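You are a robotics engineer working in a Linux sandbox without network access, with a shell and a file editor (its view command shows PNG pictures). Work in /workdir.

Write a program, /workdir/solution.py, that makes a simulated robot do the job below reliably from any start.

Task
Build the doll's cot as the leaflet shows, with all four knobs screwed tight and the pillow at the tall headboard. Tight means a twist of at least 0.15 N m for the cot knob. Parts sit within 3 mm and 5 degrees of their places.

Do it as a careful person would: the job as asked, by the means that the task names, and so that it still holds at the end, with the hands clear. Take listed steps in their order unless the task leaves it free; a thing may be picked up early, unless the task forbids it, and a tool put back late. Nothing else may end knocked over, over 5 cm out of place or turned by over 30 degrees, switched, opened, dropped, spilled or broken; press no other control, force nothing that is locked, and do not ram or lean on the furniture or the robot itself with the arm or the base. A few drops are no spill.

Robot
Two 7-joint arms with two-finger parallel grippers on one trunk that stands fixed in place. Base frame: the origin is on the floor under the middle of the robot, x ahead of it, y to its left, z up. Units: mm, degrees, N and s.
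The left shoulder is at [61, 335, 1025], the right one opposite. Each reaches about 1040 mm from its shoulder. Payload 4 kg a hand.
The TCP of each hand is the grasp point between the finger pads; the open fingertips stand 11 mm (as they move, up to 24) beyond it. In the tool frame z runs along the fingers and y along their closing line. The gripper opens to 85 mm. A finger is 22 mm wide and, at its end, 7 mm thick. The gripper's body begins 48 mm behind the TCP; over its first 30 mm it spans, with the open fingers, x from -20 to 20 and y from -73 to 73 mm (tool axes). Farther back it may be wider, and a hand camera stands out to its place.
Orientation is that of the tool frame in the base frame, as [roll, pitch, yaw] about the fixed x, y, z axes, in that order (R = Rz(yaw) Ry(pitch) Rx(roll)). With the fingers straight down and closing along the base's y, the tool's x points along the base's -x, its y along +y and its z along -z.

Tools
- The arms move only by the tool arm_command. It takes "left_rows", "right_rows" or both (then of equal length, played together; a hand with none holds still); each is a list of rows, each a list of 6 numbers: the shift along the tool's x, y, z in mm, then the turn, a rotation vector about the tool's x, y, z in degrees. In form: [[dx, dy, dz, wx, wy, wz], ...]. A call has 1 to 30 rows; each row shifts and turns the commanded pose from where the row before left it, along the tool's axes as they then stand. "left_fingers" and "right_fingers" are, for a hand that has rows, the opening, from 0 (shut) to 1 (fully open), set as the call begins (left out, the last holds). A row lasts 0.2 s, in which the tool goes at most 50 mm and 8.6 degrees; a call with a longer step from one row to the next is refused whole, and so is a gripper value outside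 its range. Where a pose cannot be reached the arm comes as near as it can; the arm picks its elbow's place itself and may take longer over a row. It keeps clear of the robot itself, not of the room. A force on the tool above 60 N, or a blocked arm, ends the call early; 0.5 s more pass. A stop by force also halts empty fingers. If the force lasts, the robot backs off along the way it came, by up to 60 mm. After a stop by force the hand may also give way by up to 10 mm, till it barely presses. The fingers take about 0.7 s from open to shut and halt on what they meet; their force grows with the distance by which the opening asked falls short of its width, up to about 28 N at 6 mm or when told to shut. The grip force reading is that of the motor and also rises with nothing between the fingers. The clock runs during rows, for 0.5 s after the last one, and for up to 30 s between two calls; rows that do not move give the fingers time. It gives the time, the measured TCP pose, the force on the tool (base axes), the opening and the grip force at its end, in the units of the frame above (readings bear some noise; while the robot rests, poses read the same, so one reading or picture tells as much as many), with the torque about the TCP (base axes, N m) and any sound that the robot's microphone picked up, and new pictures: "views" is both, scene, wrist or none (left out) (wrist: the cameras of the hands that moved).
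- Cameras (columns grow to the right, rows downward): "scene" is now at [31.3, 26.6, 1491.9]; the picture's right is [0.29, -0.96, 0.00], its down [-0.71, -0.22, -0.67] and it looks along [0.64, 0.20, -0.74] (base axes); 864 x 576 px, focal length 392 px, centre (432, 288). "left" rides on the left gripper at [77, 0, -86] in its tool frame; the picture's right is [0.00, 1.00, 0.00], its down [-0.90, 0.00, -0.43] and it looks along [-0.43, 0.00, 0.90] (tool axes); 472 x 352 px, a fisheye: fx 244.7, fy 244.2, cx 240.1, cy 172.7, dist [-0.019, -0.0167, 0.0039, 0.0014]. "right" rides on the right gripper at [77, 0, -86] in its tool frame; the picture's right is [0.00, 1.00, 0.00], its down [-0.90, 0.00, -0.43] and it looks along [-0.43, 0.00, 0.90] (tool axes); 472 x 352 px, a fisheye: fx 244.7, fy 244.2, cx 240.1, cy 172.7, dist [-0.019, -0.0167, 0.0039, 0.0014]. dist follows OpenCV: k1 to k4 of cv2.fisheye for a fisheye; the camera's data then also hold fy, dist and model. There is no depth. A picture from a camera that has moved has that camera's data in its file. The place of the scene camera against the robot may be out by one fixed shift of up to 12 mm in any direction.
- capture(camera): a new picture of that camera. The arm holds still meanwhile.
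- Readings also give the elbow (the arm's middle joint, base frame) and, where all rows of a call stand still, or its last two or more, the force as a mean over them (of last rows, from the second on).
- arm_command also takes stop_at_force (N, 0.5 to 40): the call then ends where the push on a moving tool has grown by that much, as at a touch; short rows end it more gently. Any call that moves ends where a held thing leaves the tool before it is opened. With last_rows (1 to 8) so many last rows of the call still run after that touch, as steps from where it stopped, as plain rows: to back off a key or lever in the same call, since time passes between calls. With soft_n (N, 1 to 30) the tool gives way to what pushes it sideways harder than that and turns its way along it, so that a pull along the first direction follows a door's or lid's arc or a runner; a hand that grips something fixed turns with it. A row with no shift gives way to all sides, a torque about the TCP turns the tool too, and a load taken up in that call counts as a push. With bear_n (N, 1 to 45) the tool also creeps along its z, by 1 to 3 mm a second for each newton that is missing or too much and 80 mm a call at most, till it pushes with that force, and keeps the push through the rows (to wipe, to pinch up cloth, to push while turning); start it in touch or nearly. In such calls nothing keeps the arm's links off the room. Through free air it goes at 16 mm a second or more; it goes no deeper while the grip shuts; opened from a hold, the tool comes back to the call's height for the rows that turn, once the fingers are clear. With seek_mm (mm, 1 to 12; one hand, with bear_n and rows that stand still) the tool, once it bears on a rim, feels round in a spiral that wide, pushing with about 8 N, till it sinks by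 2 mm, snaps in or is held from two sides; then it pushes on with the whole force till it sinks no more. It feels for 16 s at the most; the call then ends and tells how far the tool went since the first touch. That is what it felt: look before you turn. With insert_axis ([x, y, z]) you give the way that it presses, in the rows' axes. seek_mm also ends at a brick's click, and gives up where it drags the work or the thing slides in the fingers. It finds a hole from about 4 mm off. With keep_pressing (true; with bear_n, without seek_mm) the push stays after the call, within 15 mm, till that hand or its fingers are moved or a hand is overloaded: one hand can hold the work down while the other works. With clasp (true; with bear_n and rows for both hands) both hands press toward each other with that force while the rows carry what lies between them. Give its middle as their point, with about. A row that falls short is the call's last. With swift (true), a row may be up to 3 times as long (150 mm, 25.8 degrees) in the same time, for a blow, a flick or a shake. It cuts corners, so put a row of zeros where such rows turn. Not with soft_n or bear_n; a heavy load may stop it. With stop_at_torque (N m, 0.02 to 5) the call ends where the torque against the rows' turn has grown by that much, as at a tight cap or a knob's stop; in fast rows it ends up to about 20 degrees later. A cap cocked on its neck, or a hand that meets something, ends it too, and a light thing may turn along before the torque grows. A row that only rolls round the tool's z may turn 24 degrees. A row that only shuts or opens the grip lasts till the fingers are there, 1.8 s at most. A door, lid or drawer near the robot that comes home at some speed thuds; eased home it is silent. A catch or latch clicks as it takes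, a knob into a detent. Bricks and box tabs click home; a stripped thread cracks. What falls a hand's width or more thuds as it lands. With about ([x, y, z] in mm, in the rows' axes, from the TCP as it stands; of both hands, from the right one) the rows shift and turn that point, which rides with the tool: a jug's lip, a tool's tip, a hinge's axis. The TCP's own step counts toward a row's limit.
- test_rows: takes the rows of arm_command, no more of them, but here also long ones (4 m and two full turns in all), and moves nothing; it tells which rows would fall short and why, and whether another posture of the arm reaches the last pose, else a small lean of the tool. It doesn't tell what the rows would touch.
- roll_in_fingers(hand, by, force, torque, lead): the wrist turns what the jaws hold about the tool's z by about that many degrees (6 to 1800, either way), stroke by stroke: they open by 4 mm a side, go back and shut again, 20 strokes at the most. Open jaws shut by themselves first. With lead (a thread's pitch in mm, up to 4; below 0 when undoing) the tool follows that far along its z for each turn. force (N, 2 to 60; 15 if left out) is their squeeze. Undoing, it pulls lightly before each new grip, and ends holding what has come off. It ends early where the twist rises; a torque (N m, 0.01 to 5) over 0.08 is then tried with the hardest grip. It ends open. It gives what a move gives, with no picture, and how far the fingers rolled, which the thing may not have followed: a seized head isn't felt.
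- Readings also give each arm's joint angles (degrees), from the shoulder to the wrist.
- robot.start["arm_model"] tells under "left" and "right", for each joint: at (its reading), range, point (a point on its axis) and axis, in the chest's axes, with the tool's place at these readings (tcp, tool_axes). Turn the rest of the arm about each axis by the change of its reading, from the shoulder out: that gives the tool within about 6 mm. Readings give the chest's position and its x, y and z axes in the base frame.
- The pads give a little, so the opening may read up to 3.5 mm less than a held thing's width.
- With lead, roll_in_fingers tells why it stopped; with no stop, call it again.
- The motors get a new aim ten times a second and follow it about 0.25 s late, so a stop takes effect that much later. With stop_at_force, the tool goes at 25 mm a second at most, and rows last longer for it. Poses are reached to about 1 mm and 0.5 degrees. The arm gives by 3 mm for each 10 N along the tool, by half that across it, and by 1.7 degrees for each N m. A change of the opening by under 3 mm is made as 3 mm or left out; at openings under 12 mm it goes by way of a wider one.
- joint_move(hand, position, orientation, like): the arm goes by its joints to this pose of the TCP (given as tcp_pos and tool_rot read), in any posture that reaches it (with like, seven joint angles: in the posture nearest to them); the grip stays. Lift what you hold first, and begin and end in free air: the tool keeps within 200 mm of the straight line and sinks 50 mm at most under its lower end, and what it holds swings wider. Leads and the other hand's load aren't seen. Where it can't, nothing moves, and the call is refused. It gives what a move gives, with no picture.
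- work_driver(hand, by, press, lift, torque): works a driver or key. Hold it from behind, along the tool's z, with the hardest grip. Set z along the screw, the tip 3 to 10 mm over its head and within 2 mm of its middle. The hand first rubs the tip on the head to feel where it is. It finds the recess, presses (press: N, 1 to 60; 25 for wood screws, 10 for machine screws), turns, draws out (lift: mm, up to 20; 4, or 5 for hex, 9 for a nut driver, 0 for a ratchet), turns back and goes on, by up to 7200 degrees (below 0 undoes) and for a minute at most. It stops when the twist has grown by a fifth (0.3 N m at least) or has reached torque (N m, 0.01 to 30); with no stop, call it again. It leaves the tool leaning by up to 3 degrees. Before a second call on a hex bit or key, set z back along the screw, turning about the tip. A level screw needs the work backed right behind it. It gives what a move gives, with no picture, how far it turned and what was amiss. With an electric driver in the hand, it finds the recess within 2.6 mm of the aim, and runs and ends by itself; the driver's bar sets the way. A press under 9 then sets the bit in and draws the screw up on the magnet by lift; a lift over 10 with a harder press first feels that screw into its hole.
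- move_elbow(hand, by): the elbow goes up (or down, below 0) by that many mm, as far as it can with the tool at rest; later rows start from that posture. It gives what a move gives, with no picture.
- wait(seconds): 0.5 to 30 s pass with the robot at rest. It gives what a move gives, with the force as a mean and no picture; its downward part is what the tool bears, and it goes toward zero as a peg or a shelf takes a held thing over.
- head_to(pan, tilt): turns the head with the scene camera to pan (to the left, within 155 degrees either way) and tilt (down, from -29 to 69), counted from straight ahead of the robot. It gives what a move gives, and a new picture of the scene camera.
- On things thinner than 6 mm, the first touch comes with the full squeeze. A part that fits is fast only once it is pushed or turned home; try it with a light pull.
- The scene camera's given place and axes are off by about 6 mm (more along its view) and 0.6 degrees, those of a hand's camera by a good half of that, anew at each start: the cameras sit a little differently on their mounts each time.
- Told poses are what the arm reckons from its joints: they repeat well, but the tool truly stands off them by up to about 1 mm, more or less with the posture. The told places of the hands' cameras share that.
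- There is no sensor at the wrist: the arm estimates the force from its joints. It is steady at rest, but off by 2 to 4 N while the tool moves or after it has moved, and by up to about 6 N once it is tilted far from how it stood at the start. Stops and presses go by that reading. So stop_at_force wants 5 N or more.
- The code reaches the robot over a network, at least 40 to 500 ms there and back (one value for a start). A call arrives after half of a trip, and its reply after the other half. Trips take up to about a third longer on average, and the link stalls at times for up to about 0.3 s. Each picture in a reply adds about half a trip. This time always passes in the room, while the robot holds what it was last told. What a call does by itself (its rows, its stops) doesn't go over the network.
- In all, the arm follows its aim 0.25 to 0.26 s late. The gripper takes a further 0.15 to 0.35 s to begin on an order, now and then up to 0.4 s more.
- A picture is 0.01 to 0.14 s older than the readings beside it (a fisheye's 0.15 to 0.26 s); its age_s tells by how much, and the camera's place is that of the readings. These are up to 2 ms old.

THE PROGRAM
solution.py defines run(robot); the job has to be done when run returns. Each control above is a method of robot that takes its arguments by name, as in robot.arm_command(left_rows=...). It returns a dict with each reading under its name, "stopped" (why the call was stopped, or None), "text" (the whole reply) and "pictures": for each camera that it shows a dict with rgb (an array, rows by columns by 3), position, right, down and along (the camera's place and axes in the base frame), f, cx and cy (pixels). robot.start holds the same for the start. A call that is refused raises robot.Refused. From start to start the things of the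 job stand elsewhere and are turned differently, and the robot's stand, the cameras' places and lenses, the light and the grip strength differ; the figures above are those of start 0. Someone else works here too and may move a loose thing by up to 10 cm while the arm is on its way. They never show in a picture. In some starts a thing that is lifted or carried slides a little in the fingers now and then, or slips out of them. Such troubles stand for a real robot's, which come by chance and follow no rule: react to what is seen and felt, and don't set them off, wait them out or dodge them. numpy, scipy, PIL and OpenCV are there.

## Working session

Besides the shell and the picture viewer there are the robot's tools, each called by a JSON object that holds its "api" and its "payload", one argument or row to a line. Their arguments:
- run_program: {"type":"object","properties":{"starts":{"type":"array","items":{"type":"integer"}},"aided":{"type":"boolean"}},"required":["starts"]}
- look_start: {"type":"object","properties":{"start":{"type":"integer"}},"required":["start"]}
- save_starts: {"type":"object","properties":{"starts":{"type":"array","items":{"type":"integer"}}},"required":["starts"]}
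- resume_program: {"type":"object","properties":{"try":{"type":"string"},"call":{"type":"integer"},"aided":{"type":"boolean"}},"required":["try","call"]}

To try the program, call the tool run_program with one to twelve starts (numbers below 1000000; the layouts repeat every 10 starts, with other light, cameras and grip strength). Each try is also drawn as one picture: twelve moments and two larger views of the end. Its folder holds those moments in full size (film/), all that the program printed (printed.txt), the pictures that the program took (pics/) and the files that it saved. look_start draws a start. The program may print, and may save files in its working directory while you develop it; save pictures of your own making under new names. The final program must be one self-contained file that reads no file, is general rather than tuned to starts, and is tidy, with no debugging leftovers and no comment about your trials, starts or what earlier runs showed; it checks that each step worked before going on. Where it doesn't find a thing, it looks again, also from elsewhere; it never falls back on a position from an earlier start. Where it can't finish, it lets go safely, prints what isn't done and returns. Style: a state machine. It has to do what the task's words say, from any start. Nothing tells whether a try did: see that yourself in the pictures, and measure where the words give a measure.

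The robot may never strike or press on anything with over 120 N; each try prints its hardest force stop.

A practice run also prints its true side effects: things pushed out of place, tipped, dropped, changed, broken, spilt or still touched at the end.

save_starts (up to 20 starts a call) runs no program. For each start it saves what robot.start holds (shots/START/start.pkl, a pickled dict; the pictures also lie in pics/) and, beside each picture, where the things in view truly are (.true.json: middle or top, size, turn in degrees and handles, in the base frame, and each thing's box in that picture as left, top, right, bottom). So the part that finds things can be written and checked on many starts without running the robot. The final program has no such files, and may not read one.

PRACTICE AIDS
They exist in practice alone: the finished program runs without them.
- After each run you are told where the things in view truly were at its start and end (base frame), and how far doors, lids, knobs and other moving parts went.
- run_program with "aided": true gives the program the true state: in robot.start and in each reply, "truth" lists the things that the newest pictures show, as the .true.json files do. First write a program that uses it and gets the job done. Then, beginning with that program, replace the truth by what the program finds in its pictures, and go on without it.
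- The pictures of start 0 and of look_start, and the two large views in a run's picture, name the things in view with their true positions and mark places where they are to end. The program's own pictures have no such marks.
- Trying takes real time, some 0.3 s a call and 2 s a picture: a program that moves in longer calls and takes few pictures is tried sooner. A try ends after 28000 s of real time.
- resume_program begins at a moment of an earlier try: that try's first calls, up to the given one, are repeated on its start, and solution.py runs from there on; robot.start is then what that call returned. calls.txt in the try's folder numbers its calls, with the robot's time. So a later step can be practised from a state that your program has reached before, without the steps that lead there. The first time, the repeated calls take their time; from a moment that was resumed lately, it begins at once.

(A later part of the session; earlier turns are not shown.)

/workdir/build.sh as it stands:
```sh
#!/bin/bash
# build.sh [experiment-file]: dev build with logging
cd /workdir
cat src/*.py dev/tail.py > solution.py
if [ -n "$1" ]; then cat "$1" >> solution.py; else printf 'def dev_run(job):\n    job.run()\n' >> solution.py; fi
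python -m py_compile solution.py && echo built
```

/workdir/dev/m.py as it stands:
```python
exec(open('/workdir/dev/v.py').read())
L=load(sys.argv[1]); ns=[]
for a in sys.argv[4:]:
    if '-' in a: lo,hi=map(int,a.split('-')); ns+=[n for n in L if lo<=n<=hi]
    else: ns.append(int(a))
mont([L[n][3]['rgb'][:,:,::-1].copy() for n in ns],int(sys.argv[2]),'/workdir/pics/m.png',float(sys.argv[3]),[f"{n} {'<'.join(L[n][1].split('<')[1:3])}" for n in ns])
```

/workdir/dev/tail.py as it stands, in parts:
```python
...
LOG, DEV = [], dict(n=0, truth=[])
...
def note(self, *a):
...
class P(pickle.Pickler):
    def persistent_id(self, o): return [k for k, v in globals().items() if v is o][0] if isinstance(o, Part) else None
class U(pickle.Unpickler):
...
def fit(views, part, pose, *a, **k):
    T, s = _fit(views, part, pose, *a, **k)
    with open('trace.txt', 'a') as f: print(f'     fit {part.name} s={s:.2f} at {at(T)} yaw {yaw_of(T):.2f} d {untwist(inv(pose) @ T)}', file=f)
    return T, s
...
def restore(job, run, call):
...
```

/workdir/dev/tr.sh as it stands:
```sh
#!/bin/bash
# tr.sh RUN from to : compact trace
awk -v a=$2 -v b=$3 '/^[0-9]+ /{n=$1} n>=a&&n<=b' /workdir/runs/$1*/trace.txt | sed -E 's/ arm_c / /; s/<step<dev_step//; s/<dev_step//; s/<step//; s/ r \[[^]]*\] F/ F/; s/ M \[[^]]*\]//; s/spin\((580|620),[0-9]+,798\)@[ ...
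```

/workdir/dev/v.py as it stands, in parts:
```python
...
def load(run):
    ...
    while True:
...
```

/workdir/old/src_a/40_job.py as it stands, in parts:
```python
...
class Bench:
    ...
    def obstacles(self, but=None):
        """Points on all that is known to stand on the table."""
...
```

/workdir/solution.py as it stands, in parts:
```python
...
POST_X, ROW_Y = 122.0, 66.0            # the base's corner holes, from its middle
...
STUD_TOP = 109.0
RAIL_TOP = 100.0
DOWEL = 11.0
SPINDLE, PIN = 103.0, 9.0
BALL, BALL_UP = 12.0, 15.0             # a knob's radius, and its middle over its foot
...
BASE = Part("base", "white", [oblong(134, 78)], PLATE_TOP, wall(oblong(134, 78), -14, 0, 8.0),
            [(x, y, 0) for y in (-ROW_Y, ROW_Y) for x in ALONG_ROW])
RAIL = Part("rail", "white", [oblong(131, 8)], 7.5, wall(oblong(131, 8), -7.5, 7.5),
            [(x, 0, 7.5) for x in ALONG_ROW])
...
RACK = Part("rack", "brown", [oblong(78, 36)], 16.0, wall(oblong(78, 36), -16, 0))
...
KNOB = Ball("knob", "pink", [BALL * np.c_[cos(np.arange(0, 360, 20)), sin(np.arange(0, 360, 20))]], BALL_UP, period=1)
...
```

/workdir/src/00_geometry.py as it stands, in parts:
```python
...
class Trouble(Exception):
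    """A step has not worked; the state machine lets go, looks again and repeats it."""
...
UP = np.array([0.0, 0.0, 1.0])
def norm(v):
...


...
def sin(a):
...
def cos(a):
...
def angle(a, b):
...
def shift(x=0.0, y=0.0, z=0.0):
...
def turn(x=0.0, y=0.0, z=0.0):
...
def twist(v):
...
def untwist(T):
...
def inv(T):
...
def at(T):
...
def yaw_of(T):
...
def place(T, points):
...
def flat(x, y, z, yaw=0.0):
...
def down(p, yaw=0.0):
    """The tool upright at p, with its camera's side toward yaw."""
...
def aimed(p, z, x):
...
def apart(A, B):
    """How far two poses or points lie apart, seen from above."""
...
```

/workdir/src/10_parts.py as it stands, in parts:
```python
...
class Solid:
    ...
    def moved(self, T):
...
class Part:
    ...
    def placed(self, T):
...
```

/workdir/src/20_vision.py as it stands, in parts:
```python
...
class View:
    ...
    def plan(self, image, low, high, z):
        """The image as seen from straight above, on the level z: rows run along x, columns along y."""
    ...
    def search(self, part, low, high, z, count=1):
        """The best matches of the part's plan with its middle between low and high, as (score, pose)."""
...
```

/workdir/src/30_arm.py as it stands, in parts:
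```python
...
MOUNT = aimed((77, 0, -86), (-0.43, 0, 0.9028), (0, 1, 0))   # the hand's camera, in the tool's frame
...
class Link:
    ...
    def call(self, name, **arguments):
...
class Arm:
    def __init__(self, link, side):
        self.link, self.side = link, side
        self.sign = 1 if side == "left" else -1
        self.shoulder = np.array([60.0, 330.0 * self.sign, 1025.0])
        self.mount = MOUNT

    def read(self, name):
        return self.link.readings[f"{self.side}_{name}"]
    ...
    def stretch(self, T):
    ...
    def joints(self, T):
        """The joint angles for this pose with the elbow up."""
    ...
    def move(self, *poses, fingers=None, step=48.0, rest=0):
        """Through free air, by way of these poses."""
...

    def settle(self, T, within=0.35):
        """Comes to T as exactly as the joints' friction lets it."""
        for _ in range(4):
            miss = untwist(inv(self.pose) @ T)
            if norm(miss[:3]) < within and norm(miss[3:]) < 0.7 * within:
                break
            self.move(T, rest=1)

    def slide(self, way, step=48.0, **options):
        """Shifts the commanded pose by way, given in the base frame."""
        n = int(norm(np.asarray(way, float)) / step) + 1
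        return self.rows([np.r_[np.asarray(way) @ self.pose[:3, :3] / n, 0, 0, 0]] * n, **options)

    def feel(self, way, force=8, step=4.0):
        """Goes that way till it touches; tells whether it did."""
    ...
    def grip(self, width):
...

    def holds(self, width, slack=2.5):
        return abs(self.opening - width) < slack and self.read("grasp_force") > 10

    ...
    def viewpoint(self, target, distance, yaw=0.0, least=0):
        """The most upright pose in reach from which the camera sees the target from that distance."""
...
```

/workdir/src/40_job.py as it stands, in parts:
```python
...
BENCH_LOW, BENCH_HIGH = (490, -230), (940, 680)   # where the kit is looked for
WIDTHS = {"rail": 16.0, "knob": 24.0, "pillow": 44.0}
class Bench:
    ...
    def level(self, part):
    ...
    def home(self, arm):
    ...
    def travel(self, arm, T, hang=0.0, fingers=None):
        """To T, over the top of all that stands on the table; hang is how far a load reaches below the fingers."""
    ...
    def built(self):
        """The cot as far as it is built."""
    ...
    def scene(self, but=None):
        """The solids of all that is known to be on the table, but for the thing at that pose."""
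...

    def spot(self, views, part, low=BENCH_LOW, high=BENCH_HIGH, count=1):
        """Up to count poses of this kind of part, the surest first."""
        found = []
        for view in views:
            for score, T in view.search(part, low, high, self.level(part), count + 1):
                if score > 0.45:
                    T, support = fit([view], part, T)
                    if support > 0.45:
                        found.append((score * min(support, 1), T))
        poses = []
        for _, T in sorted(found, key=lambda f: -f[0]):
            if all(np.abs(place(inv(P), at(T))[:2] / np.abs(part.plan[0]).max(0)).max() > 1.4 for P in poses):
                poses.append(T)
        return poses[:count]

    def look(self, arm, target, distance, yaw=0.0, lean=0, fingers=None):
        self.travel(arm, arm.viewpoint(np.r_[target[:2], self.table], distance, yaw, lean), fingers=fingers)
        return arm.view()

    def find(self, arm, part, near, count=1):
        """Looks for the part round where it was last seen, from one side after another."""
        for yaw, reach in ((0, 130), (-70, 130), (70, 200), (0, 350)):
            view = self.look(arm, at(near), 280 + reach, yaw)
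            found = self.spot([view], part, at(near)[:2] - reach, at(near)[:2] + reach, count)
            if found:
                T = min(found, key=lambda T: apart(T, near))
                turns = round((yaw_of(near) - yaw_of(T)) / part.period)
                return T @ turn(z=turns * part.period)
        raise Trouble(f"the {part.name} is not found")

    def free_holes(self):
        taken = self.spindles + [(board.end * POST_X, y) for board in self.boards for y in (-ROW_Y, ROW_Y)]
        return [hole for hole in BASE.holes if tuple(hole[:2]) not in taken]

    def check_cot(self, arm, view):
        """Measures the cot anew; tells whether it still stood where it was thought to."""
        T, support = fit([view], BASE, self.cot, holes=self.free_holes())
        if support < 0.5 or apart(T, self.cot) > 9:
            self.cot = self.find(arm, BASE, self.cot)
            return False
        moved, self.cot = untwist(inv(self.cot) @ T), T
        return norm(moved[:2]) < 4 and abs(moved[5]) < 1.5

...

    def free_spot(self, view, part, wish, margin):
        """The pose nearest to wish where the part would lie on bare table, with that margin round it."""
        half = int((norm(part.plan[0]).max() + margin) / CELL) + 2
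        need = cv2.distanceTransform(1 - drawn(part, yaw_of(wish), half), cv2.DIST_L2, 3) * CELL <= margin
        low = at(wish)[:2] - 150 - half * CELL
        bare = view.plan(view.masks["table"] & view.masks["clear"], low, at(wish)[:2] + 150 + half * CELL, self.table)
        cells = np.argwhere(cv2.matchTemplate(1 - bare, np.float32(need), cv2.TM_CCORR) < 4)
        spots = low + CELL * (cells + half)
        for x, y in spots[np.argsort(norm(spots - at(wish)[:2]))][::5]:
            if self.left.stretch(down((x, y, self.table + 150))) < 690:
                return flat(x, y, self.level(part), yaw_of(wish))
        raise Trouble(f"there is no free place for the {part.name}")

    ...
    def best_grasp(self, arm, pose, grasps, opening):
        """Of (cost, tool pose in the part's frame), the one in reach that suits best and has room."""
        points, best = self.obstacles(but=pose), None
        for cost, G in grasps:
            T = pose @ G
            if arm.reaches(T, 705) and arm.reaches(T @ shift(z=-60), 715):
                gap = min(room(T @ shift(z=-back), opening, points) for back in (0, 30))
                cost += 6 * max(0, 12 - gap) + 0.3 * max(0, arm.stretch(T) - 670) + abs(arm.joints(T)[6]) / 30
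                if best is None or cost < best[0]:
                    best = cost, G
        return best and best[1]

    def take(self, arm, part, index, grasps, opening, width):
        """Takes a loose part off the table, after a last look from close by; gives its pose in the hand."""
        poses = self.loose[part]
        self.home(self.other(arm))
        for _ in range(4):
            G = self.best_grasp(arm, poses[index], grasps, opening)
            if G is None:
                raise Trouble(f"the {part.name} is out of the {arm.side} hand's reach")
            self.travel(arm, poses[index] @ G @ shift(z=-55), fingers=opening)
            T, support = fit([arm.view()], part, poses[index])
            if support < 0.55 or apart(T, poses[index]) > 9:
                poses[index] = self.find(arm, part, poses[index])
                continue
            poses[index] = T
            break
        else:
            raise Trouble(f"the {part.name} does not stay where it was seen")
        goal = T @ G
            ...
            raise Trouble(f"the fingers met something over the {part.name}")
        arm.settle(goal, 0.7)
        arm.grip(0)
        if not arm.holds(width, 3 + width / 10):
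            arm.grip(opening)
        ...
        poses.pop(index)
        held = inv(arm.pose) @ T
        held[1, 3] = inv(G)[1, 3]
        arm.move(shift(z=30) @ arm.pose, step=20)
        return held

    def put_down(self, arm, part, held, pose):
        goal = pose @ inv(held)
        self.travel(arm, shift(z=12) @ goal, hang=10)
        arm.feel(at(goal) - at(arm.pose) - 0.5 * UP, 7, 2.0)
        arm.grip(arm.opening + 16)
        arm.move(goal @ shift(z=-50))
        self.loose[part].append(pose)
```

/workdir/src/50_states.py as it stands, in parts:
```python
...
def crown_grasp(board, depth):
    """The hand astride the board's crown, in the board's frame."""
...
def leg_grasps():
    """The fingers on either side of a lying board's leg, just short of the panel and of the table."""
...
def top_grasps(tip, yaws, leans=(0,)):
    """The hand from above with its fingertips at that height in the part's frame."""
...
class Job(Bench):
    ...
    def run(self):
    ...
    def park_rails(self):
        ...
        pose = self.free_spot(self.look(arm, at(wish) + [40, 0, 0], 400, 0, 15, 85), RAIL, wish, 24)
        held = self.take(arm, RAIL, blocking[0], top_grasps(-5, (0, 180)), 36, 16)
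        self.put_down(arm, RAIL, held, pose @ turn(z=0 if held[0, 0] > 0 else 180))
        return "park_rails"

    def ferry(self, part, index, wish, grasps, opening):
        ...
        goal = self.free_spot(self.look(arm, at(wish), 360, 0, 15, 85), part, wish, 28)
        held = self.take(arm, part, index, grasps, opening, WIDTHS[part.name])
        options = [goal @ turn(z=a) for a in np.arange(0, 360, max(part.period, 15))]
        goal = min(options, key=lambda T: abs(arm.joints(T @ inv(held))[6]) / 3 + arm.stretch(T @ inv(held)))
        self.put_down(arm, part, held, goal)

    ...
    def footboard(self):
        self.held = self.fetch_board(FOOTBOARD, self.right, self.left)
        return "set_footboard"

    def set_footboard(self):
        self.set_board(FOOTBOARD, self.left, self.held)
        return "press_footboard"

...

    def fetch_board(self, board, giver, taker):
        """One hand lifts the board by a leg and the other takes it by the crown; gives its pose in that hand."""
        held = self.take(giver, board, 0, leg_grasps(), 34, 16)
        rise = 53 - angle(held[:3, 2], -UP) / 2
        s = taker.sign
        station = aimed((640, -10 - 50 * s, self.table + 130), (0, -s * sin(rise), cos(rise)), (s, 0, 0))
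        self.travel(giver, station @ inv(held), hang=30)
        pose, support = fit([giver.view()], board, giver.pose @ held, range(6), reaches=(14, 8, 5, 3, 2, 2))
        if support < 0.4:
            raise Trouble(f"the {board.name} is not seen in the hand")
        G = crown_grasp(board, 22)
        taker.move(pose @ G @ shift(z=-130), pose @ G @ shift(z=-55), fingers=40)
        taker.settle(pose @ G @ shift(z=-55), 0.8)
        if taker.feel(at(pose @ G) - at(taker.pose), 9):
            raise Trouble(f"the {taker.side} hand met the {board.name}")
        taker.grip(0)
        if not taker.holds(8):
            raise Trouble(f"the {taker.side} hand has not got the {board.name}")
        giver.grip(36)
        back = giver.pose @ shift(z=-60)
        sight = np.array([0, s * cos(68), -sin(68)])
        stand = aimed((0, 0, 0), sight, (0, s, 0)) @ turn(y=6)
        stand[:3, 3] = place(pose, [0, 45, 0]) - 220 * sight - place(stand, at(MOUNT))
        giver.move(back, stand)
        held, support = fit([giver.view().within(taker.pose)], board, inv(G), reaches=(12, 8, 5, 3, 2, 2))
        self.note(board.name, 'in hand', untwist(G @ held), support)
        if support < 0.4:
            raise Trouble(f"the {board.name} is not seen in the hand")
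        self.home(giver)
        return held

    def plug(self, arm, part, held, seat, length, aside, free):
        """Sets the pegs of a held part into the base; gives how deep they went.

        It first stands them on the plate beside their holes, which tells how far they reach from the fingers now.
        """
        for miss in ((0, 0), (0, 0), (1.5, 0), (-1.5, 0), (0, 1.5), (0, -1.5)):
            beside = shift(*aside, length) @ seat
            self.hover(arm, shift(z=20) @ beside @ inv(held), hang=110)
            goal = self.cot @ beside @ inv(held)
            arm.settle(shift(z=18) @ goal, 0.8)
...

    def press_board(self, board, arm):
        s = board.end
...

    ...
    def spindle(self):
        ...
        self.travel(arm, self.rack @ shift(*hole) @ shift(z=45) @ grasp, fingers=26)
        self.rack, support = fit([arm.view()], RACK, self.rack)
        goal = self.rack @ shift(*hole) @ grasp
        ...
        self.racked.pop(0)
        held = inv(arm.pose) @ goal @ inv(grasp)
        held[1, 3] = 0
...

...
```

```bash
cd /workdir && python - <<'E'
p='/workdir/src/30_arm.py'; s=open(p).read()
a=s.index('    def settle('); b=s.index('    def slide(')
s=s[:a]+'''    def settle(self, T, within=0.4):
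        """Comes to T as exactly as the joints' friction lets it."""
        for _ in range(5):
            miss = untwist(inv(self.pose) @ T)
            if norm(miss[:3]) < within and norm(miss[3:]) < 0.7 * within:
                break
            self.move(T if norm(miss[:3]) > 2 else self.pose @ twist(0.65 * miss), rest=1)

'''+s[b:]
open(p,'w').write(s)

p='/workdir/src/40_job.py'; s=open(p).read()
a=s.index('    def spot('); b=s.index('    def free_spot(')
s=s[:a]+'''    def spot(self, views, part, low=BENCH_LOW, high=BENCH_HIGH, count=1):
        """Up to count poses of this kind of part, the surest first."""
        found = []
        for view in views:
            for score, T in view.search(part, low, high, self.level(part), count + 1):
                if score > 0.45:
                    T, support = fit([view], part, T)
                    if support > 0.45:
                        found.append((score * min(support, 1), T))
        poses = []
        for _, T in sorted(found, key=lambda f: -f[0]):
            if all(np.abs(place(inv(P), at(T))[:2] / np.abs(part.plan[0]).max(0)).max() > 1.4 for P in poses):
                poses.append(T)
        return poses[:count]

    def look(self, arm, target, distance, yaw=0.0, lean=0, fingers=None):
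        self.travel(arm, arm.viewpoint(np.r_[target[:2], self.table], distance, yaw, lean), fingers=fingers)
        return arm.view()

    def find(self, arm, part, near, count=1):
        """Looks for the part round where it was last seen, from one side after another."""
        for yaw, reach in ((0, 130), (-70, 130), (70, 200), (0, 350)):
            view = self.look(arm, at(near), 280 + reach, yaw)
            found = self.spot([view], part, at(near)[:2] - reach, at(near)[:2] + reach, count)
            if found:
                return like(min(found, key=lambda T: apart(T, near)), near, part.period)
        raise Trouble(f"the {part.name} is not found")

    def find_cot(self, arm):
        cot, around = self.built(), self.scene(but=self.cot) + arm.carried()
        for yaw in (0, -70, 70):
            view = self.look(arm, at(self.cot), 420, yaw)
            rough = view.search(BASE, at(self.cot)[:2] - 140, at(self.cot)[:2] + 140, self.level(BASE))[0][1]
            guesses = [self.cot] + [like(rough, self.cot, 180) @ shift(x) for x in range(-36, 37, 12)]
            T, support = max((fit([view], cot, T, around=around) for T in guesses), key=lambda f: f[1])
            if support > 0.7:
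                self.cot = T
                return
        raise Trouble("the cot is not found")

    def check_cot(self, arm, view):
        """Measures the cot anew; tells whether it still stood where it was thought to."""
        T, support = fit([view], self.built(), self.cot, around=self.scene(but=self.cot) + arm.carried())
        if support < 0.6 or apart(T, self.cot) > 9:
            self.find_cot(arm)
            return False
        moved, self.cot = untwist(inv(self.cot) @ T), T
        return norm(moved[:2]) < 4 and abs(moved[5]) < 1.5

    def hover(self, arm, goal, hang=0.0, fingers=None):
        """Brings the hand to a pose given in the cot's frame, and measures the cot from there."""
        for _ in range(4):
            self.travel(arm, self.cot @ goal, hang, fingers)
            view = arm.view()
            if self.check_cot(arm, view):
                return view
        raise Trouble("the cot does not stay where it was seen")

    def in_hand(self, arm, view, free, **options):
        """Measures anew how the load sits in the hand; tells whether it was seen."""
        pose, support = fit([view], arm.load, arm.pose @ arm.held, free, self.scene(), **options)
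        self.note(arm.load.name, 'in hand', untwist(inv(arm.pose @ arm.held) @ pose), round(support, 2))
        if support > 0.4:
            arm.held = inv(arm.pose) @ pose
        return support > 0.4

'''+s[b:]
s=s.replace("points, best = self.obstacles(but=pose), None","points, best = np.vstack([solid.edges[:, 0] for solid in self.scene(but=pose)]), None\n        points = points[norm(points - at(pose)) < 250]")
s=s.replace("fit([arm.view()], part, poses[index])","fit([arm.view()], part, poses[index], around=self.scene(but=poses[index]))")
s=s.replace('''        held = inv(arm.pose) @ T
        held[1, 3] = inv(G)[1, 3]
        arm.move(shift(z=30) @ arm.pose, step=20)
        return held
''','''        arm.load, arm.held = part, inv(arm.pose) @ T
        arm.held[1, 3] = inv(G)[1, 3]
        arm.move(shift(z=30) @ arm.pose, step=20)
''').replace("after a last look from close by; gives its pose in the hand.","after a last look from close by.")
s=s.replace('''    def put_down(self, arm, part, held, pose):
        goal = pose @ inv(held)''','''    def put_down(self, arm, pose):
        part, goal = arm.load, pose @ inv(arm.held)''').replace("        arm.grip(arm.opening + 16)\n","        arm.let_go(arm.opening + 16)\n")
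open(p,'w').write(s)

p='/workdir/src/00_geometry.py'; s=open(p).read()
s+='''

def like(T, other, period):
    """Of the poses that a symmetric part has at T, the one turned most like the other pose."""
    return T @ turn(z=period * round((yaw_of(other) - yaw_of(T)) / period))
'''
open(p,'w').write(s)

p='/workdir/src/30_arm.py'; s=open(p).read()
s=s.replace("        self.mount = MOUNT\n","        self.mount = MOUNT\n        self.load = self.held = None   # the part in the fingers, and its pose in the tool's frame\n")
s=s.replace('''    def holds(self''','''    def let_go(self, width):
        self.load = self.held = None
        self.grip(width)

    def carried(self):
        return self.load.placed(self.pose @ self.held) if self.load else []

    def holds(self''')
open(p,'w').write(s)

p='/workdir/src/50_states.py'; s=open(p).read()
s=s.replace('''        held = self.take(arm, RAIL, blocking[0], top_grasps(-5, (0, 180)), 36, 16)
        self.put_down(arm, RAIL, held, pose @ turn(z=0 if held[0, 0] > 0 else 180))''','''        self.take(arm, RAIL, blocking[0], top_grasps(-5, (0, 180)), 36, 16)
        self.put_down(arm, like(pose, arm.pose @ arm.held, 180))''')
s=s.replace('''        held = self.take(arm, part, index, grasps, opening, WIDTHS[part.name])
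''','''        self.take(arm, part, index, grasps, opening, WIDTHS[part.name])
''').replace('''abs(arm.joints(T @ inv(held))[6]) / 3 + arm.stretch(T @ inv(held)))
        self.put_down(arm, part, held, goal)''','''abs(arm.joints(T @ inv(arm.held))[6]) / 3 + arm.stretch(T @ inv(arm.held)))
        self.put_down(arm, goal)''')
s=s.replace("self.held = self.fetch_board","self.fetch_board").replace(", self.held)",")")
a=s.index('    def fetch_board('); b=s.index('    def press_board(')
s=s[:a]+'''    def fetch_board(self, board, giver, taker):
        """One hand lifts the board by a leg and the other takes it by the crown."""
        self.take(giver, board, 0, leg_grasps(), 34, 16)
        rise = 53 - angle(giver.held[:3, 2], -UP) / 2
        s = taker.sign
        station = aimed((640, -10 - 50 * s, self.table + 130), (0, -s * sin(rise), cos(rise)), (s, 0, 0))
        self.travel(giver, station @ inv(giver.held), hang=30)
        if not self.in_hand(giver, giver.view(), range(6), reaches=(14, 8, 5, 3, 2, 2)):
            raise Trouble(f"the {board.name} is not seen in the hand")
        pose, G = giver.pose @ giver.held, crown_grasp(board, 22)
        taker.move(pose @ G @ shift(z=-130), pose @ G @ shift(z=-55), fingers=40)
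        taker.settle(pose @ G @ shift(z=-55), 0.8)
        if taker.feel(at(pose @ G) - at(taker.pose), 9):
            raise Trouble(f"the {taker.side} hand met the {board.name}")
        taker.grip(0)
        if not taker.holds(8):
            raise Trouble(f"the {taker.side} hand has not got the {board.name}")
        taker.load, taker.held = board, inv(G)
        giver.let_go(36)
        stand = aimed((0, 0, 0), (0, s * cos(68), -sin(68)), (0, s, 0))
        stand = shift(*place(pose, [0, 45, 0]) - 220 * stand[:3, 2]) @ stand @ turn(y=6) @ shift(*-at(MOUNT))
        giver.move(giver.pose @ shift(z=-60), stand)
        if not self.in_hand(taker, giver.view(), (0, 1, 5), reaches=(12, 8, 5, 3, 2, 2)):
            raise Trouble(f"the {board.name} is not seen in the hand")
        self.home(giver)

    def plug(self, arm, seat, length, aside, free):
        """Sets the pegs of the load into the base.

        It first stands them on the plate beside their holes, which tells how far they reach from the fingers now.
        """
        name, beside = arm.load.name, shift(*aside, length) @ seat
        for miss in ((0, 0), (0, 0), (1.5, 0), (-1.5, 0), (0, 1.5), (0, -1.5)):
            self.hover(arm, shift(z=20) @ beside @ inv(arm.held), hang=110)
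            goal = self.cot @ beside @ inv(arm.held)
            arm.settle(shift(z=18) @ goal, 1.0)
            if not arm.feel(-35 * UP, 7, 2.0):
                raise Trouble(f"the {name} is not in the hand")
            rim = arm.pose[2, 3]
            self.note(name, 'slid', round(rim - goal[2, 3], 1))
            arm.held = inv(arm.pose) @ shift(z=goal[2, 3] - rim) @ arm.pose @ arm.held
            view = arm.view()
            self.in_hand(arm, view, free)
            if self.check_cot(arm, view):
                over = self.cot @ shift(*miss, length + 3) @ seat @ inv(arm.held)
                arm.move(shift(z=3) @ arm.pose, over)
                arm.settle(over)
                arm.feel(-(length + 9) * UP, 9, 1.5)
                self.note('depth', round(rim - arm.pose[2, 3], 1), (at(arm.pose) - at(over))[:2])
                if rim - arm.pose[2, 3] > 0.6 * length:
                    return
                arm.move(shift(z=length + 5) @ arm.pose)
        raise Trouble(f"the {name} does not go into its holes")

    def set_board(self, board, arm):
        arm.move(shift(z=70) @ arm.pose)
        self.plug(arm, board.seat, DOWEL, (0, -8), (0, 2))
        arm.let_go(30)
        self.boards.append(board)
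        arm.move(arm.pose @ shift(z=-60))

'''+s[b:]
s=s.replace("        self.cot = self.find(arm, BASE, self.cot)\n","        self.find_cot(arm)\n")
s=s.replace("fit([arm.view()], RACK, self.rack)","fit([arm.view()], RACK, self.rack, around=self.scene(but=self.rack))")
a=s.index('        held = inv(arm.pose) @ goal @ inv(grasp)')
s=s[:a]+'''        arm.load, arm.held = SPINDLE, inv(grasp) @ turn(z=yaw_of(grasp))
        arm.move(shift(z=25) @ arm.pose, step=15)
        self.plug(arm, shift(*todo[0], 0), PIN, (-14, 0), (0, 1))
        arm.let_go(26)
        self.spindles.append(todo[0])
        arm.move(shift(z=50) @ arm.pose)
        return "spindle"

    # ------------------------------------------------------------ step 4: the rails

    def rail(self):
        arm = self.left
        todo = [y for y in (-ROW_Y, ROW_Y) if y not in self.rails]
        if not todo:
            return "knob"
        self.take(arm, RAIL, 0, top_grasps(-5, (0, 180)), 36, 16)
        seat = flat(0, todo[0], RAIL_TOP - RAIL.height, yaw_of(arm.held))
        view = self.hover(arm, shift(z=40) @ seat @ inv(arm.held), hang=20)
        self.in_hand(arm, view, range(6))
        goal = self.cot @ seat @ inv(arm.held)
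        arm.move(shift(z=28) @ goal)
        arm.settle(shift(z=28) @ goal)
        view = arm.view()
        arm.feel(-32 * UP, 8, 1.5)
        self.note('rail', untwist(inv(goal) @ arm.pose))
        arm.view()
        arm.feel(-22 * UP, 14, 1.5)
        self.note('rail', untwist(inv(goal) @ arm.pose))
        arm.view()
        if arm.pose[2, 3] > goal[2, 3] + 5:
            raise Trouble("rail")
        arm.let_go(32)
        self.rails.append(todo[0])
        arm.move(shift(z=50) @ arm.pose)
        return "rail"

    def knob(self):
        self.find_cot(self.left)
        return None
'''
open(p,'w').write(s)

p='/workdir/dev/tail.py'; s=open(p).read()
s=s.replace("if isinstance(o, Part) else None","if isinstance(o, Part) else None")
s=s.replace("    with open('trace.txt', 'a') as f: print(f'     fit","    with open('trace.txt', 'a') as f: print(f'     fit")
open(p,'w').write(s)
E
cat > dev/e2.py <<'E'
def dev_run(job):
    restore(job,'012_start2',362); job.state='rail'; job.run()
E
./build.sh dev/e2.py
```

```text
built
```

{"api": "resume_program", "payload": {
  "try": "012_start2",
  "call": 362,
  "aided": true
}}

```text
start 2: the program ran to its end; ended at 740 s after 46 calls; force stops 0; side effects: none; picture: runs/013_start2/film.png
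truly, at the start (base frame, mm): cot base middle [734.0, 256.0, 764.0], turned -94.0 degrees; cot headboard middle [771.0, 552.0, 748.0], turned -174.0 degrees; cot footboard middle [893.0, -17.0, 748.0], turned -147.0 degrees; cot spindle middle [580.0, 565.0, 798.0], turned -90.0 degrees; cot spindle middle [580.0, 525.0, 798.0], turned -90.0 degrees; cot spindle middle [580.0, 485.0, 798.0], turned -90.0 degrees; cot spindle middle [580.0, 445.0, 798.0], turned -90.0 degrees; cot spindle middle [620.0, 565.0, 798.0], turned -90.0 degrees; cot spindle middle [620.0, 525.0, 798.0], turned -90.0 degrees; cot spindle middle [620.0, 485.0, 798.0], turned -90.0 degrees; cot spindle middle [620.0, 445.0, 798.0], turned -90.0 degrees; cot rail middle [564.0, 210.0, 747.0], turned -98.0 degrees; cot rail middle [620.0, 250.0, 747.0], turned -90.0 degrees; cot pillow middle [650.0, -159.0, 751.0], turned 13.0 degrees; cot knob middle [635.0, -49.0, 754.0], turned -161.0 degrees; cot knob middle [580.0, 0.0, 754.0], turned -7.0 degrees
truly, at the end (base frame, mm): cot base middle [620.0, 265.0, 764.0], turned -89.0 degrees; cot headboard middle [622.0, 143.0, 828.0], turned -89.0 degrees; cot footboard middle [618.0, 387.0, 820.0], turned 91.0 degrees; cot spindle middle [553.0, 335.0, 814.0], turned -89.0 degrees; cot spindle middle [554.0, 240.0, 814.0], turned -89.0 degrees; cot spindle middle [685.0, 338.0, 814.0], turned -89.0 degrees; cot spindle middle [686.0, 242.0, 814.0], turned -89.0 degrees; cot spindle middle [553.0, 288.0, 814.0], turned -89.0 degrees; cot spindle middle [555.0, 192.0, 814.0], turned -89.0 degrees; cot spindle middle [686.0, 290.0, 814.0], turned -89.0 degrees; cot spindle middle [687.0, 194.0, 814.0], turned -89.0 degrees; cot rail middle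 [553.0, 264.0, 864.0], turned -89.0 degrees; cot rail middle [685.0, 266.0, 864.0], turned 91.0 degrees; cot pillow middle [650.0, -159.0, 751.0], turned 13.0 degrees; cot knob middle [635.0, -49.0, 754.0], turned -161.0 degrees; cot knob middle [580.0, 0.0, 754.0], turned -7.0 degrees
restored state of call 362
[362 662.2] == rail
[371 678.8] rail in hand [ 0.55  0.03 -1.17  0.73 -0.15 -0.13] 0.78
[375 685.7] rail [  0.15   0.48 -14.54   0.07   0.05   0.09]
[378 691.4] rail [ 0.5  -0.13  0.57  0.07  0.05 -0.01]
[381 694.8] == rail
[393 715.1] rail in hand [-0.29  0.38 -1.09  2.36  0.02 -0.09] 0.85
[401 728.6] rail [ 0.14 -0.22  0.08  0.36  0.08 -0.14]
[403 731.8] rail [ 0.13 -0.02  0.09  0.36  0.08 -0.14]
[406 735.3] == rail
[406 735.3] == knob
```

```bash
cd /workdir && ./dev/tr.sh 013 371 408 200 | sed -E 's/spin\([^ ]* //g; s/pill.*//' | grep -v settle; python dev/m.py 013 4 1.0 362-410
```

```text
371 678.8 l view<hover<rail {'views': 'wrist'} p [685.5, 267.1, 924.4] F [0.7, -2.3, 0.5] op 16.0 38.9 j [13, 50, 18, 53, -14, 79, -89]  
     truth base(620,265,764)@-89.0/0 head(622,143,828)@-89.0/0 foot(618,387,820)@91.0/0 spin(553
     fit cot s=0.68 at [619.13 264.04 771.97] yaw 90.84 d [-0.69 -0.22  0.    0.    0.   -0.11]
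     fit rail s=0.78 at [685.64 266.25 904.  ] yaw -89.40 d [ 0.55  0.03 -1.17  0.73 -0.15 -0.13]
  ## rail in hand [ 0.55  0.03 -1.17  0.73 -0.15 -0.13] 0.78
372 680.0 l move<rail  p [685.4, 265.1, 913.2] F [-0.7, -2.3, 0.4] op 16.0 38.8 j [13, 51, 18, 52, -14, 79, -90]  
374 682.0 l view<rail {'views': 'wrist'} p [685.2, 266.0, 913.0] F [-0.8, -2.1, -0.7] op 16.0 38.6 j [13, 51, 18, 52, -14, 79, -89]  
     truth base(620,265,764)@-89.0/0 head(622,143,828)@-89.0/0 foot(618,387,820)@91.0/0 spin(553
375 685.7 l slide<feel<rail {'stop_at_force': 8} p [686.0, 265.9, 899.4] F [-0.6, -2.5, 0.6] op 16.0 38.8 j [13, 52, 18, 53, -14, 77, -89] stopped in row 14 (left hand): the force on the tool changed 
  ## rail [  0.15   0.48 -14.54   0.07   0.05   0.09]
376 686.6 l view<rail {'views': 'wrist'} p [686.1, 266.0, 899.2] F [-1.3, -1.6, 0.8] op 16.0 38.2 j [13, 52, 18, 53, -14, 77, -89]  
     truth base(620,265,764)@-89.0/0 head(622,143,828)@-89.0/0 foot(618,387,820)@91.0/0 spin(553
377 690.4 l slide<feel<rail {'stop_at_force': 14} p [685.7, 266.3, 884.2] F [-1.0, -0.6, 10.8] op 16.0 39.1 j [13, 52, 18, 56, -14, 74, -89]  
378 691.4 l slide<feel<rail  p [685.2, 266.3, 884.3] F [0.2, -0.8, 1.5] op 16.0 38.7 j [13, 52, 18, 55, -14, 75, -89]  
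  ## rail [ 0.5  -0.13  0.57  0.07  0.05 -0.01]
379 692.3 l view<rail {'views': 'wrist'} p [685.3, 266.3, 884.3] F [0.0, -1.0, 1.8] op 16.0 38.8 j [13, 52, 18, 55, -14, 75, -89]  
     truth base(620,265,764)@-89.0/0 head(622,143,828)@-89.0/0 foot(618,387,820)@91.0/0 spin(553
380 693.7 l grip<let_go<rail {'fingers': 0.3764705882352941} p [685.1, 266.2, 883.3] F [0.0, -1.3, 2.6] op 32.0 0.0 j [13, 52, 18, 55, -14, 75, -89]  
381 694.8 l move<rail  p [685.2, 266.9, 933.5] F [0.3, -1.7, -0.9] op 31.5 0.0 j [13, 50, 18, 50, -14, 82, -89]  
  ## == rail
382 695.8 l move<travel<take<rail  p [685.2, 266.7, 935.8] F [-0.9, -2.1, -1.2] op 31.5 0.1 j [13, 50, 18, 50, -14, 82, -89]  
383 699.7 l move<travel<take<rail {'fingers': 0.4235294117647059} p [579.9, 738.3, 820.0] F [-1.6, -1.4, -0.7] op 36.0 0.0 j [-32, 60, 17, 50, -16, 72, -44]  
384 700.6 l view<take<rail {'views': 'wrist'} p [579.8, 738.7, 820.5] F [-1.4, -1.4, -0.1] op 35.5 0.0 j [-32, 60, 17, 50, -16, 72, -44]  
     truth base(620,265,764)@-89.0/0 head(622,143,828)@-89.0/0 foot(618,387,820)@91.0/0 spin(553
     fit rail s=1.00 at [579.89 739.93 747.97] yaw 90.25 d [0.2  0.26 0.   0.   0.   0.25]
385 701.9 l move<take<rail  p [579.9, 739.7, 793.5] F [-1.2, -1.6, -1.8] op 35.5 0.0 j [-32, 62, 17, 51, -16, 69, -44]  
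389 707.4 l slide<feel<take<rail {'stop_at_force': 9} p [579.8, 740.4, 766.5] F [-1.2, -2.4, 0.1] op 35.5 0.0 j [-32, 64, 16, 52, -16, 66, -44]  
390 708.9 l grip<take<rail {'fingers': 0.0} p [579.7, 740.6, 766.7] F [-0.4, -2.1, 0.7] op 16.0 38.8 j [-32, 64, 17, 52, -16, 66, -44]  
391 710.0 l move<take<rail  p [579.5, 740.3, 796.3] F [1.1, -1.3, -0.7] op 16.0 39.0 j [-32, 62, 17, 51, -16, 69, -44]  
392 714.2 l move<travel<hover<rail  p [554.0, 264.3, 925.1] F [0.3, -1.3, -0.5] op 16.0 39.0 j [18, 32, 17, 87, -10, 63, -89]  
393 715.1 l view<hover<rail {'views': 'wrist'} p [553.7, 264.8, 924.7] F [0.2, -1.4, -0.8] op 16.0 38.6 j [18, 32, 17, 87, -10, 63, -89]  
     truth base(620,265,764)@-89.0/0 head(622,143,828)@-89.0/0 foot(618,387,820)@91.0/0 spin(553
     fit cot s=0.98 at [618.55 264.5  771.97] yaw 90.86 d [0.47 0.57 0.   0.   0.   0.02]
     fit rail s=0.85 at [553.26 263.73 904.88] yaw 90.66 d [-0.29  0.38 -1.09  2.36  0.02 -0.09]
  ## rail in hand [-0.29  0.38 -1.09  2.36  0.02 -0.09] 0.85
394 716.2 l move<rail  p [551.4, 264.4, 911.7] F [0.2, -2.5, -0.7] op 16.0 38.9 j [19, 31, 17, 92, -10, 56, -90]  
400 722.9 l view<rail {'views': 'wrist'} p [552.2, 265.0, 912.4] F [-0.8, -2.2, 0.5] op 16.0 39.1 j [18, 31, 17, 91, -10, 57, -90]  
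     truth base(620,265,764)@-89.0/0 head(622,143,828)@-89.0/0 foot(618,387,820)@91.0/0 spin(553
401 728.6 l slide<feel<rail {'stop_at_force': 8} p [551.9, 264.6, 884.2] F [0.3, -0.5, 1.3] op 16.0 39.0 j [18, 34, 16, 93, -11, 53, -89] stopped in row 22 (left hand): the force on the tool changed b
  ## rail [ 0.14 -0.22  0.08  0.36  0.08 -0.14]
402 729.6 l view<rail {'views': 'wrist'} p [552.1, 264.6, 884.2] F [-0.3, -0.6, 1.3] op 16.0 39.2 j [18, 34, 16, 93, -11, 53, -89]  
     truth base(620,265,764)@-89.0/0 head(622,143,829)@-89.0/0 foot(618,387,820)@91.0/0 spin(553
403 731.8 l slide<feel<rail {'stop_at_force': 14} p [552.1, 264.6, 884.2] F [0.0, -2.1, 0.2] op 16.0 38.6 j [18, 34, 16, 93, -11, 53, -89] stopped in row 7 (left hand): the force on the tool changed b
  ## rail [ 0.13 -0.02  0.09  0.36  0.08 -0.14]
404 732.7 l view<rail {'views': 'wrist'} p [551.7, 264.5, 884.2] F [1.7, -1.6, 0.2] op 16.0 38.2 j [18, 34, 16, 93, -11, 53, -89]  
     truth base(620,265,764)@-89.0/0 head(621,143,829)@-89.0/0 foot(618,387,820)@91.0/0 spin(553
405 734.1 l grip<let_go<rail {'fingers': 0.3764705882352941} p [551.5, 264.5, 884.1] F [-0.7, -1.7, 0.3] op 32.0 0.0 j [18, 34, 16, 93, -11, 53, -89]  
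406 735.3 l move<rail  p [551.6, 264.6, 934.0] F [-0.5, -1.7, -1.0] op 31.5 0.0 j [19, 30, 17, 89, -10, 60, -90]  
  ## == rail
  ## == knob
407 739.0 l move<travel<look<find_cot<knob  p [614.6, 265.9, 1068.2] F [-0.6, 0.5, 0.1] op 31.5 0.1 j [5, 36, -3, 53, 1, 92, -7]  
408 739.9 l view<look<find_cot<knob {'views': 'wrist'} p [614.5, 265.8, 1068.1] F [-0.5, 0.5, 0.1] op 31.5 0.0 j [5, 36, -3, 53, 1, 92, -7]  
     truth base(620,265,764)@-89.0/0 head(622,143,828)@-89.0/0 foot(618,387,820)@91.0/0 spin(553
     fit cot s=0.76 at [619.25 264.99 771.97] yaw 91.02 d [ 0.48 -0.71  0.    0.    0.    0.16]
     fit cot s=0.76 at [619.25 264.99 771.97] yaw 91.02 d [10.49  1.3   0.    0.    0.    1.02]
     fit cot s=0.76 at [619.25 264.99 771.97] yaw 91.02 d [-1.51  1.3   0.    0.    0.    1.02]
     fit cot s=0.38 at [619.14 282.54 771.97] yaw 91.17 d [4.04 1.41 0.   0.   0.   1.17]
     fit cot s=0.38 at [619.14 282.55 771.97] yaw 91.17 d [-7.95  1.41  0.    0.    0.    1.17]
     fit cot s=0.34 at [618.65 310.41 771.97] yaw 91.19 d [7.9  1.9  0.   0.   0.   1.19]
     fit cot s=0.34 at [618.65 310.4  771.97] yaw 91.19 d [-4.1   1.9   0.    0.    0.    1.19]
     fit cot s=0.25 at [618.3  327.83 771.97] yaw 91.29 d [1.32 2.26 0.   0.   0.   1.29]
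```

View /workdir/pics/m.png

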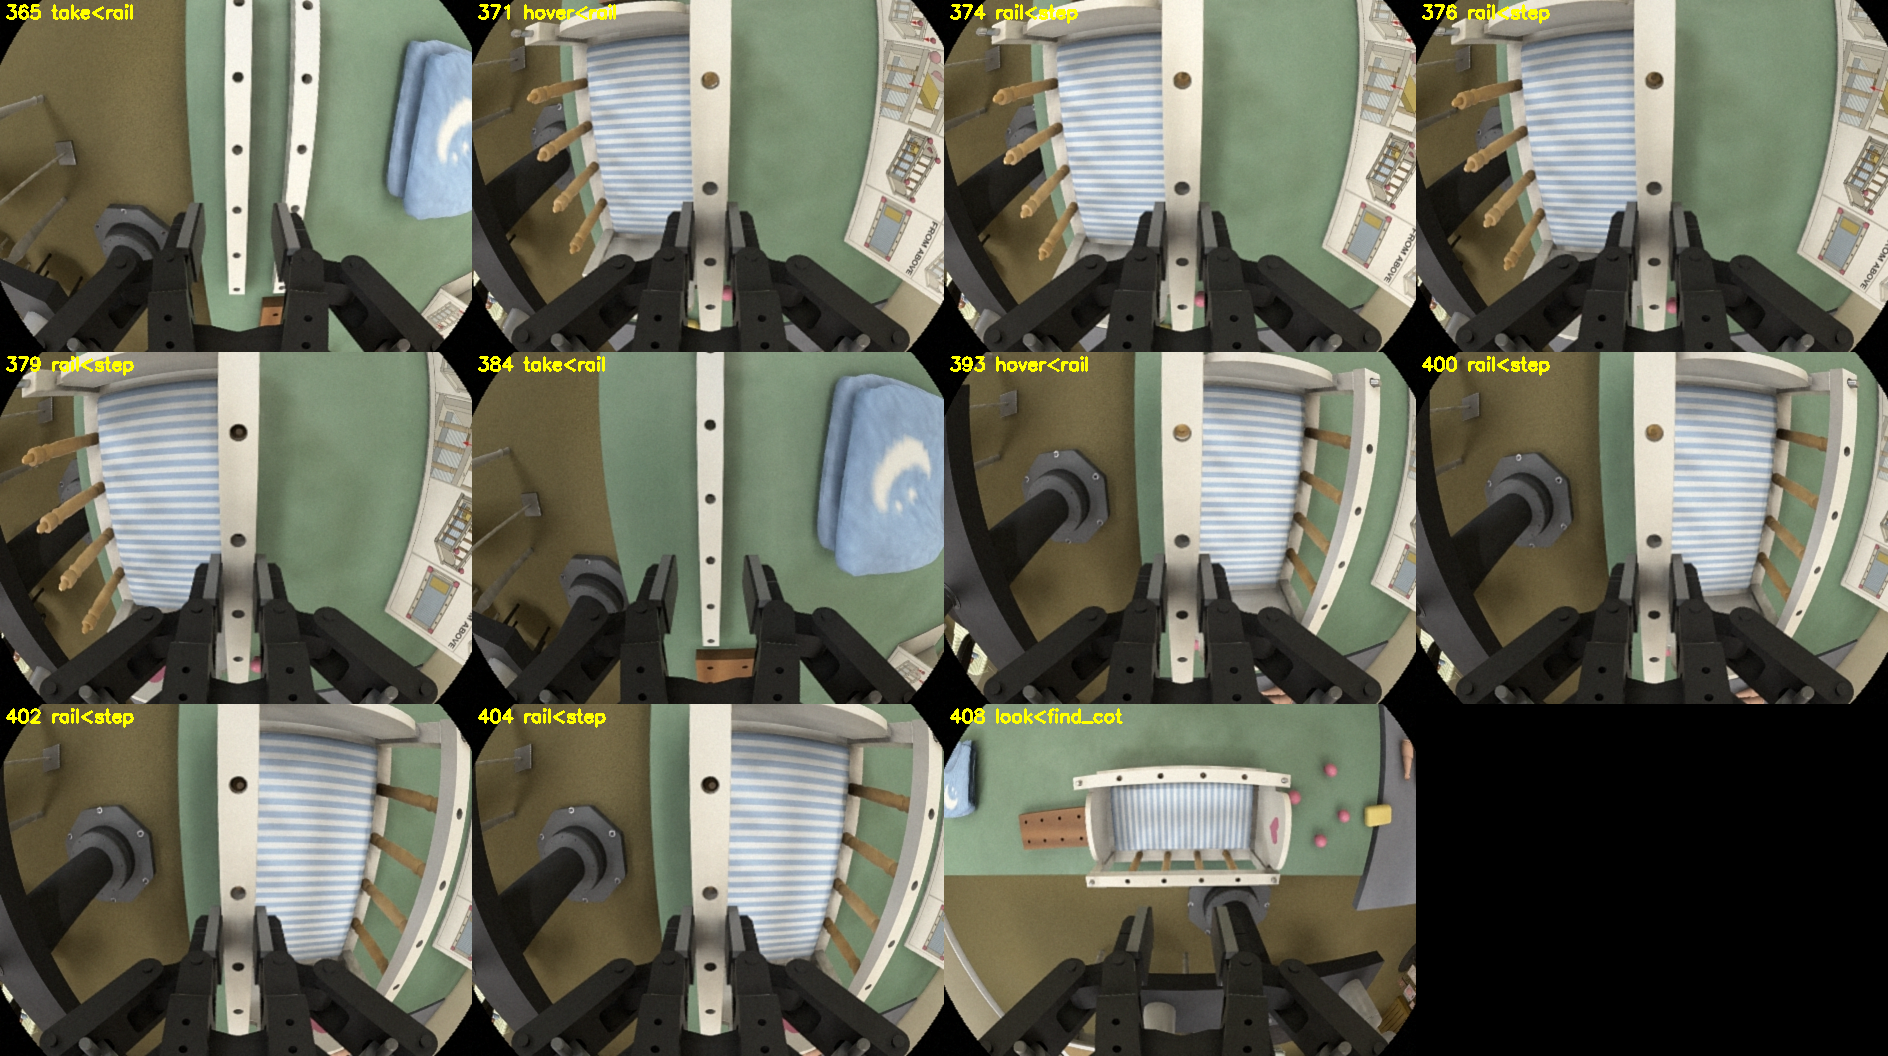

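```bash
cd /workdir && sed -i 's/self.in_hand(arm, view, range(6))\n        goal = self.cot @ seat/XX/' src/50_states.py && cat > dev/e3.py <<'E'
def dev_run(job):
    restore(job,'013_start2',408)
    self=job; arm=job.left
    i=min(range(4),key=lambda i: arm.stretch(down(at(self.loose[KNOB][i]))))
    self.take(arm, KNOB, i, top_grasps(-8, range(0,360,15)), 40, 24)
    print(arm.held, arm.opening)
    tool=down((0,0,0),0)
    arm.held=shift(*at(arm.held))@inv(tool)
    seat=shift(POST_X,ROW_Y,STUD_TOP+BALL_UP)
    view=self.hover(arm, shift(z=15)@seat@inv(arm.held))
    self.in_hand(arm,view,(0,))
    goal=self.cot@seat@inv(arm.held)
    arm.move(shift(z=3)@goal); arm.settle(shift(z=3)@goal)
    arm.feel(-15*UP,6,1.5)
    self.note('on stud',at(arm.pose)-at(goal), arm.pose[2,3]); arm.view()
    for k in range(3):
        r=self.link.call('roll_in_fingers',hand='left',by=(70,360,720)[k],force=15,torque=0.2,lead=1.5)
        print(r['text'][:420]); print(arm.pose[2,3], yaw_of(arm.pose), arm.opening, arm.read('force'), arm.read('torque'))
        arm.view()
        print([(t['centre'],t.get('yaw'),t.get('tilt')) for t in DEV['truth'] if t['name']=='cot knob' and t['centre'][2]>800])
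E
./build.sh dev/e3.py
```

```text
built
```

{"api": "resume_program", "payload": {
  "try": "013_start2",
  "call": 408,
  "aided": true
}}

```text
start 2: the program ran to its end; ended at 864 s after 28 calls; force stops 0; side effects: none; picture: runs/014_start2/film.png
truly, at the start (base frame, mm): cot base middle [734.0, 256.0, 764.0], turned -94.0 degrees; cot headboard middle [771.0, 552.0, 748.0], turned -174.0 degrees; cot footboard middle [893.0, -17.0, 748.0], turned -147.0 degrees; cot spindle middle [580.0, 565.0, 798.0], turned -90.0 degrees; cot spindle middle [580.0, 525.0, 798.0], turned -90.0 degrees; cot spindle middle [580.0, 485.0, 798.0], turned -90.0 degrees; cot spindle middle [580.0, 445.0, 798.0], turned -90.0 degrees; cot spindle middle [620.0, 565.0, 798.0], turned -90.0 degrees; cot spindle middle [620.0, 525.0, 798.0], turned -90.0 degrees; cot spindle middle [620.0, 485.0, 798.0], turned -90.0 degrees; cot spindle middle [620.0, 445.0, 798.0], turned -90.0 degrees; cot rail middle [564.0, 210.0, 747.0], turned -98.0 degrees; cot rail middle [620.0, 250.0, 747.0], turned -90.0 degrees; cot pillow middle [650.0, -159.0, 751.0], turned 13.0 degrees; cot knob middle [635.0, -49.0, 754.0], turned -161.0 degrees; cot knob middle [580.0, 0.0, 754.0], turned -7.0 degrees
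truly, at the end (base frame, mm): cot base middle [620.0, 265.0, 764.0], turned -89.0 degrees; cot headboard middle [622.0, 143.0, 828.0], turned -89.0 degrees; cot footboard middle [617.0, 387.0, 820.0], turned 91.0 degrees; cot spindle middle [553.0, 336.0, 814.0], turned -89.0 degrees; cot spindle middle [554.0, 240.0, 814.0], turned -89.0 degrees; cot spindle middle [685.0, 338.0, 814.0], turned -89.0 degrees; cot spindle middle [687.0, 242.0, 814.0], turned -89.0 degrees; cot spindle middle [553.0, 288.0, 814.0], turned -89.0 degrees; cot spindle middle [555.0, 192.0, 814.0], turned -89.0 degrees; cot spindle middle [686.0, 290.0, 814.0], turned -89.0 degrees; cot spindle middle [687.0, 194.0, 814.0], turned -89.0 degrees; cot rail middle [554.0, 264.0, 865.0], turned -89.0 degrees; cot rail middle [685.0, 266.0, 865.0], turned 91.0 degrees; cot pillow middle [650.0, -159.0, 751.0], turned 13.0 degrees; cot knob middle [635.0, -49.0, 754.0], turned -161.0 degrees; cot knob middle [551.0, 386.0, 888.0], turned 42.0 degrees
restored state of call 408
[[ 0.87 -0.5   0.    0.01]
 [-0.5  -0.87  0.   -0.  ]
 [-0.   -0.   -1.   16.03]
 [ 0.    0.    0.    1.  ]] 24.8
[422 762.6] knob in hand [1.5 0.  0.  0.  0.  0. ] 1.0
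[429 771.9] on stud [ 0.2   0.31 -2.7 ] 909.3
t: 780.0
left_tcp_pos: [551.1, 384.3, 909.1]
left_tool_rot: [179.9, 0.1, 20.9]
left_force: [-1.3, -1.3, -0.2]
left_mean force: [-1.34, -1.19, -0.2]
left_torque: [0.15, -0.15, 0.02]
left_opening: 35.2
left_grasp_force: 0.0
left_joint angles: [-4.2, 32.3, 3.7, 88.8, -2.5, 59.1, -12.3]
left_elbow: [283.9, 352.1, 1379.8]
right_tcp_pos: [440.0, -329.5, 1080.4]
right_tool_rot: [-180.0, 0.0, 0.1]
right_force: [0.7, -1.0, -0
909.1 20.899999999999995 35.2 [-1.3, -1.3, -0.2] [0.15, -0.15, 0.02]
[([551.0, 385.0, 891.0], 42.0, 0)]
t: 803.5
left_tcp_pos: [551.2, 385.5, 908.2]
left_tool_rot: [179.6, -0.1, -159.4]
left_force: [-0.1, -1.8, -0.7]
left_mean force: [-0.3, -1.66, -0.53]
left_torque: [0.11, 0.01, -0.21]
left_opening: 35.2
left_grasp_force: 0.0
left_joint angles: [-30.9, 39.4, -41.7, 87.4, 28.3, 64.4, 142.5]
left_elbow: [282.9, 471.0, 1353.0]
right_tcp_pos: [440.0, -329.5, 1080.4]
right_tool_rot: [-180.0, 0.0, 0.1]
right_force: [0.7, -1
908.2 -159.4 35.2 [-0.1, -1.8, -0.7] [0.11, 0.01, -0.21]
[([552.0, 385.0, 890.0], 42.0, 0)]
t: 862.8
left_tcp_pos: [550.7, 385.8, 906.3]
left_tool_rot: [-179.5, 0.2, -159.5]
left_force: [-0.6, 0.3, 0.4]
left_mean force: [-0.56, 0.36, 0.33]
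left_torque: [-0.14, -0.09, 0.05]
left_opening: 35.2
left_grasp_force: 0.0
left_joint angles: [-32.2, 39.5, -42.9, 88.3, 28.5, 63.3, 142.6]
left_elbow: [279.9, 476.9, 1352.0]
right_tcp_pos: [439.9, -329.5, 1080.4]
right_tool_rot: [-180.0, 0.0, 0.1]
right_force: [1.6, -2.1
906.3 -159.5 35.2 [-0.6, 0.3, 0.4] [-0.14, -0.09, 0.05]
[([551.0, 386.0, 888.0], 42.0, 0)]
```

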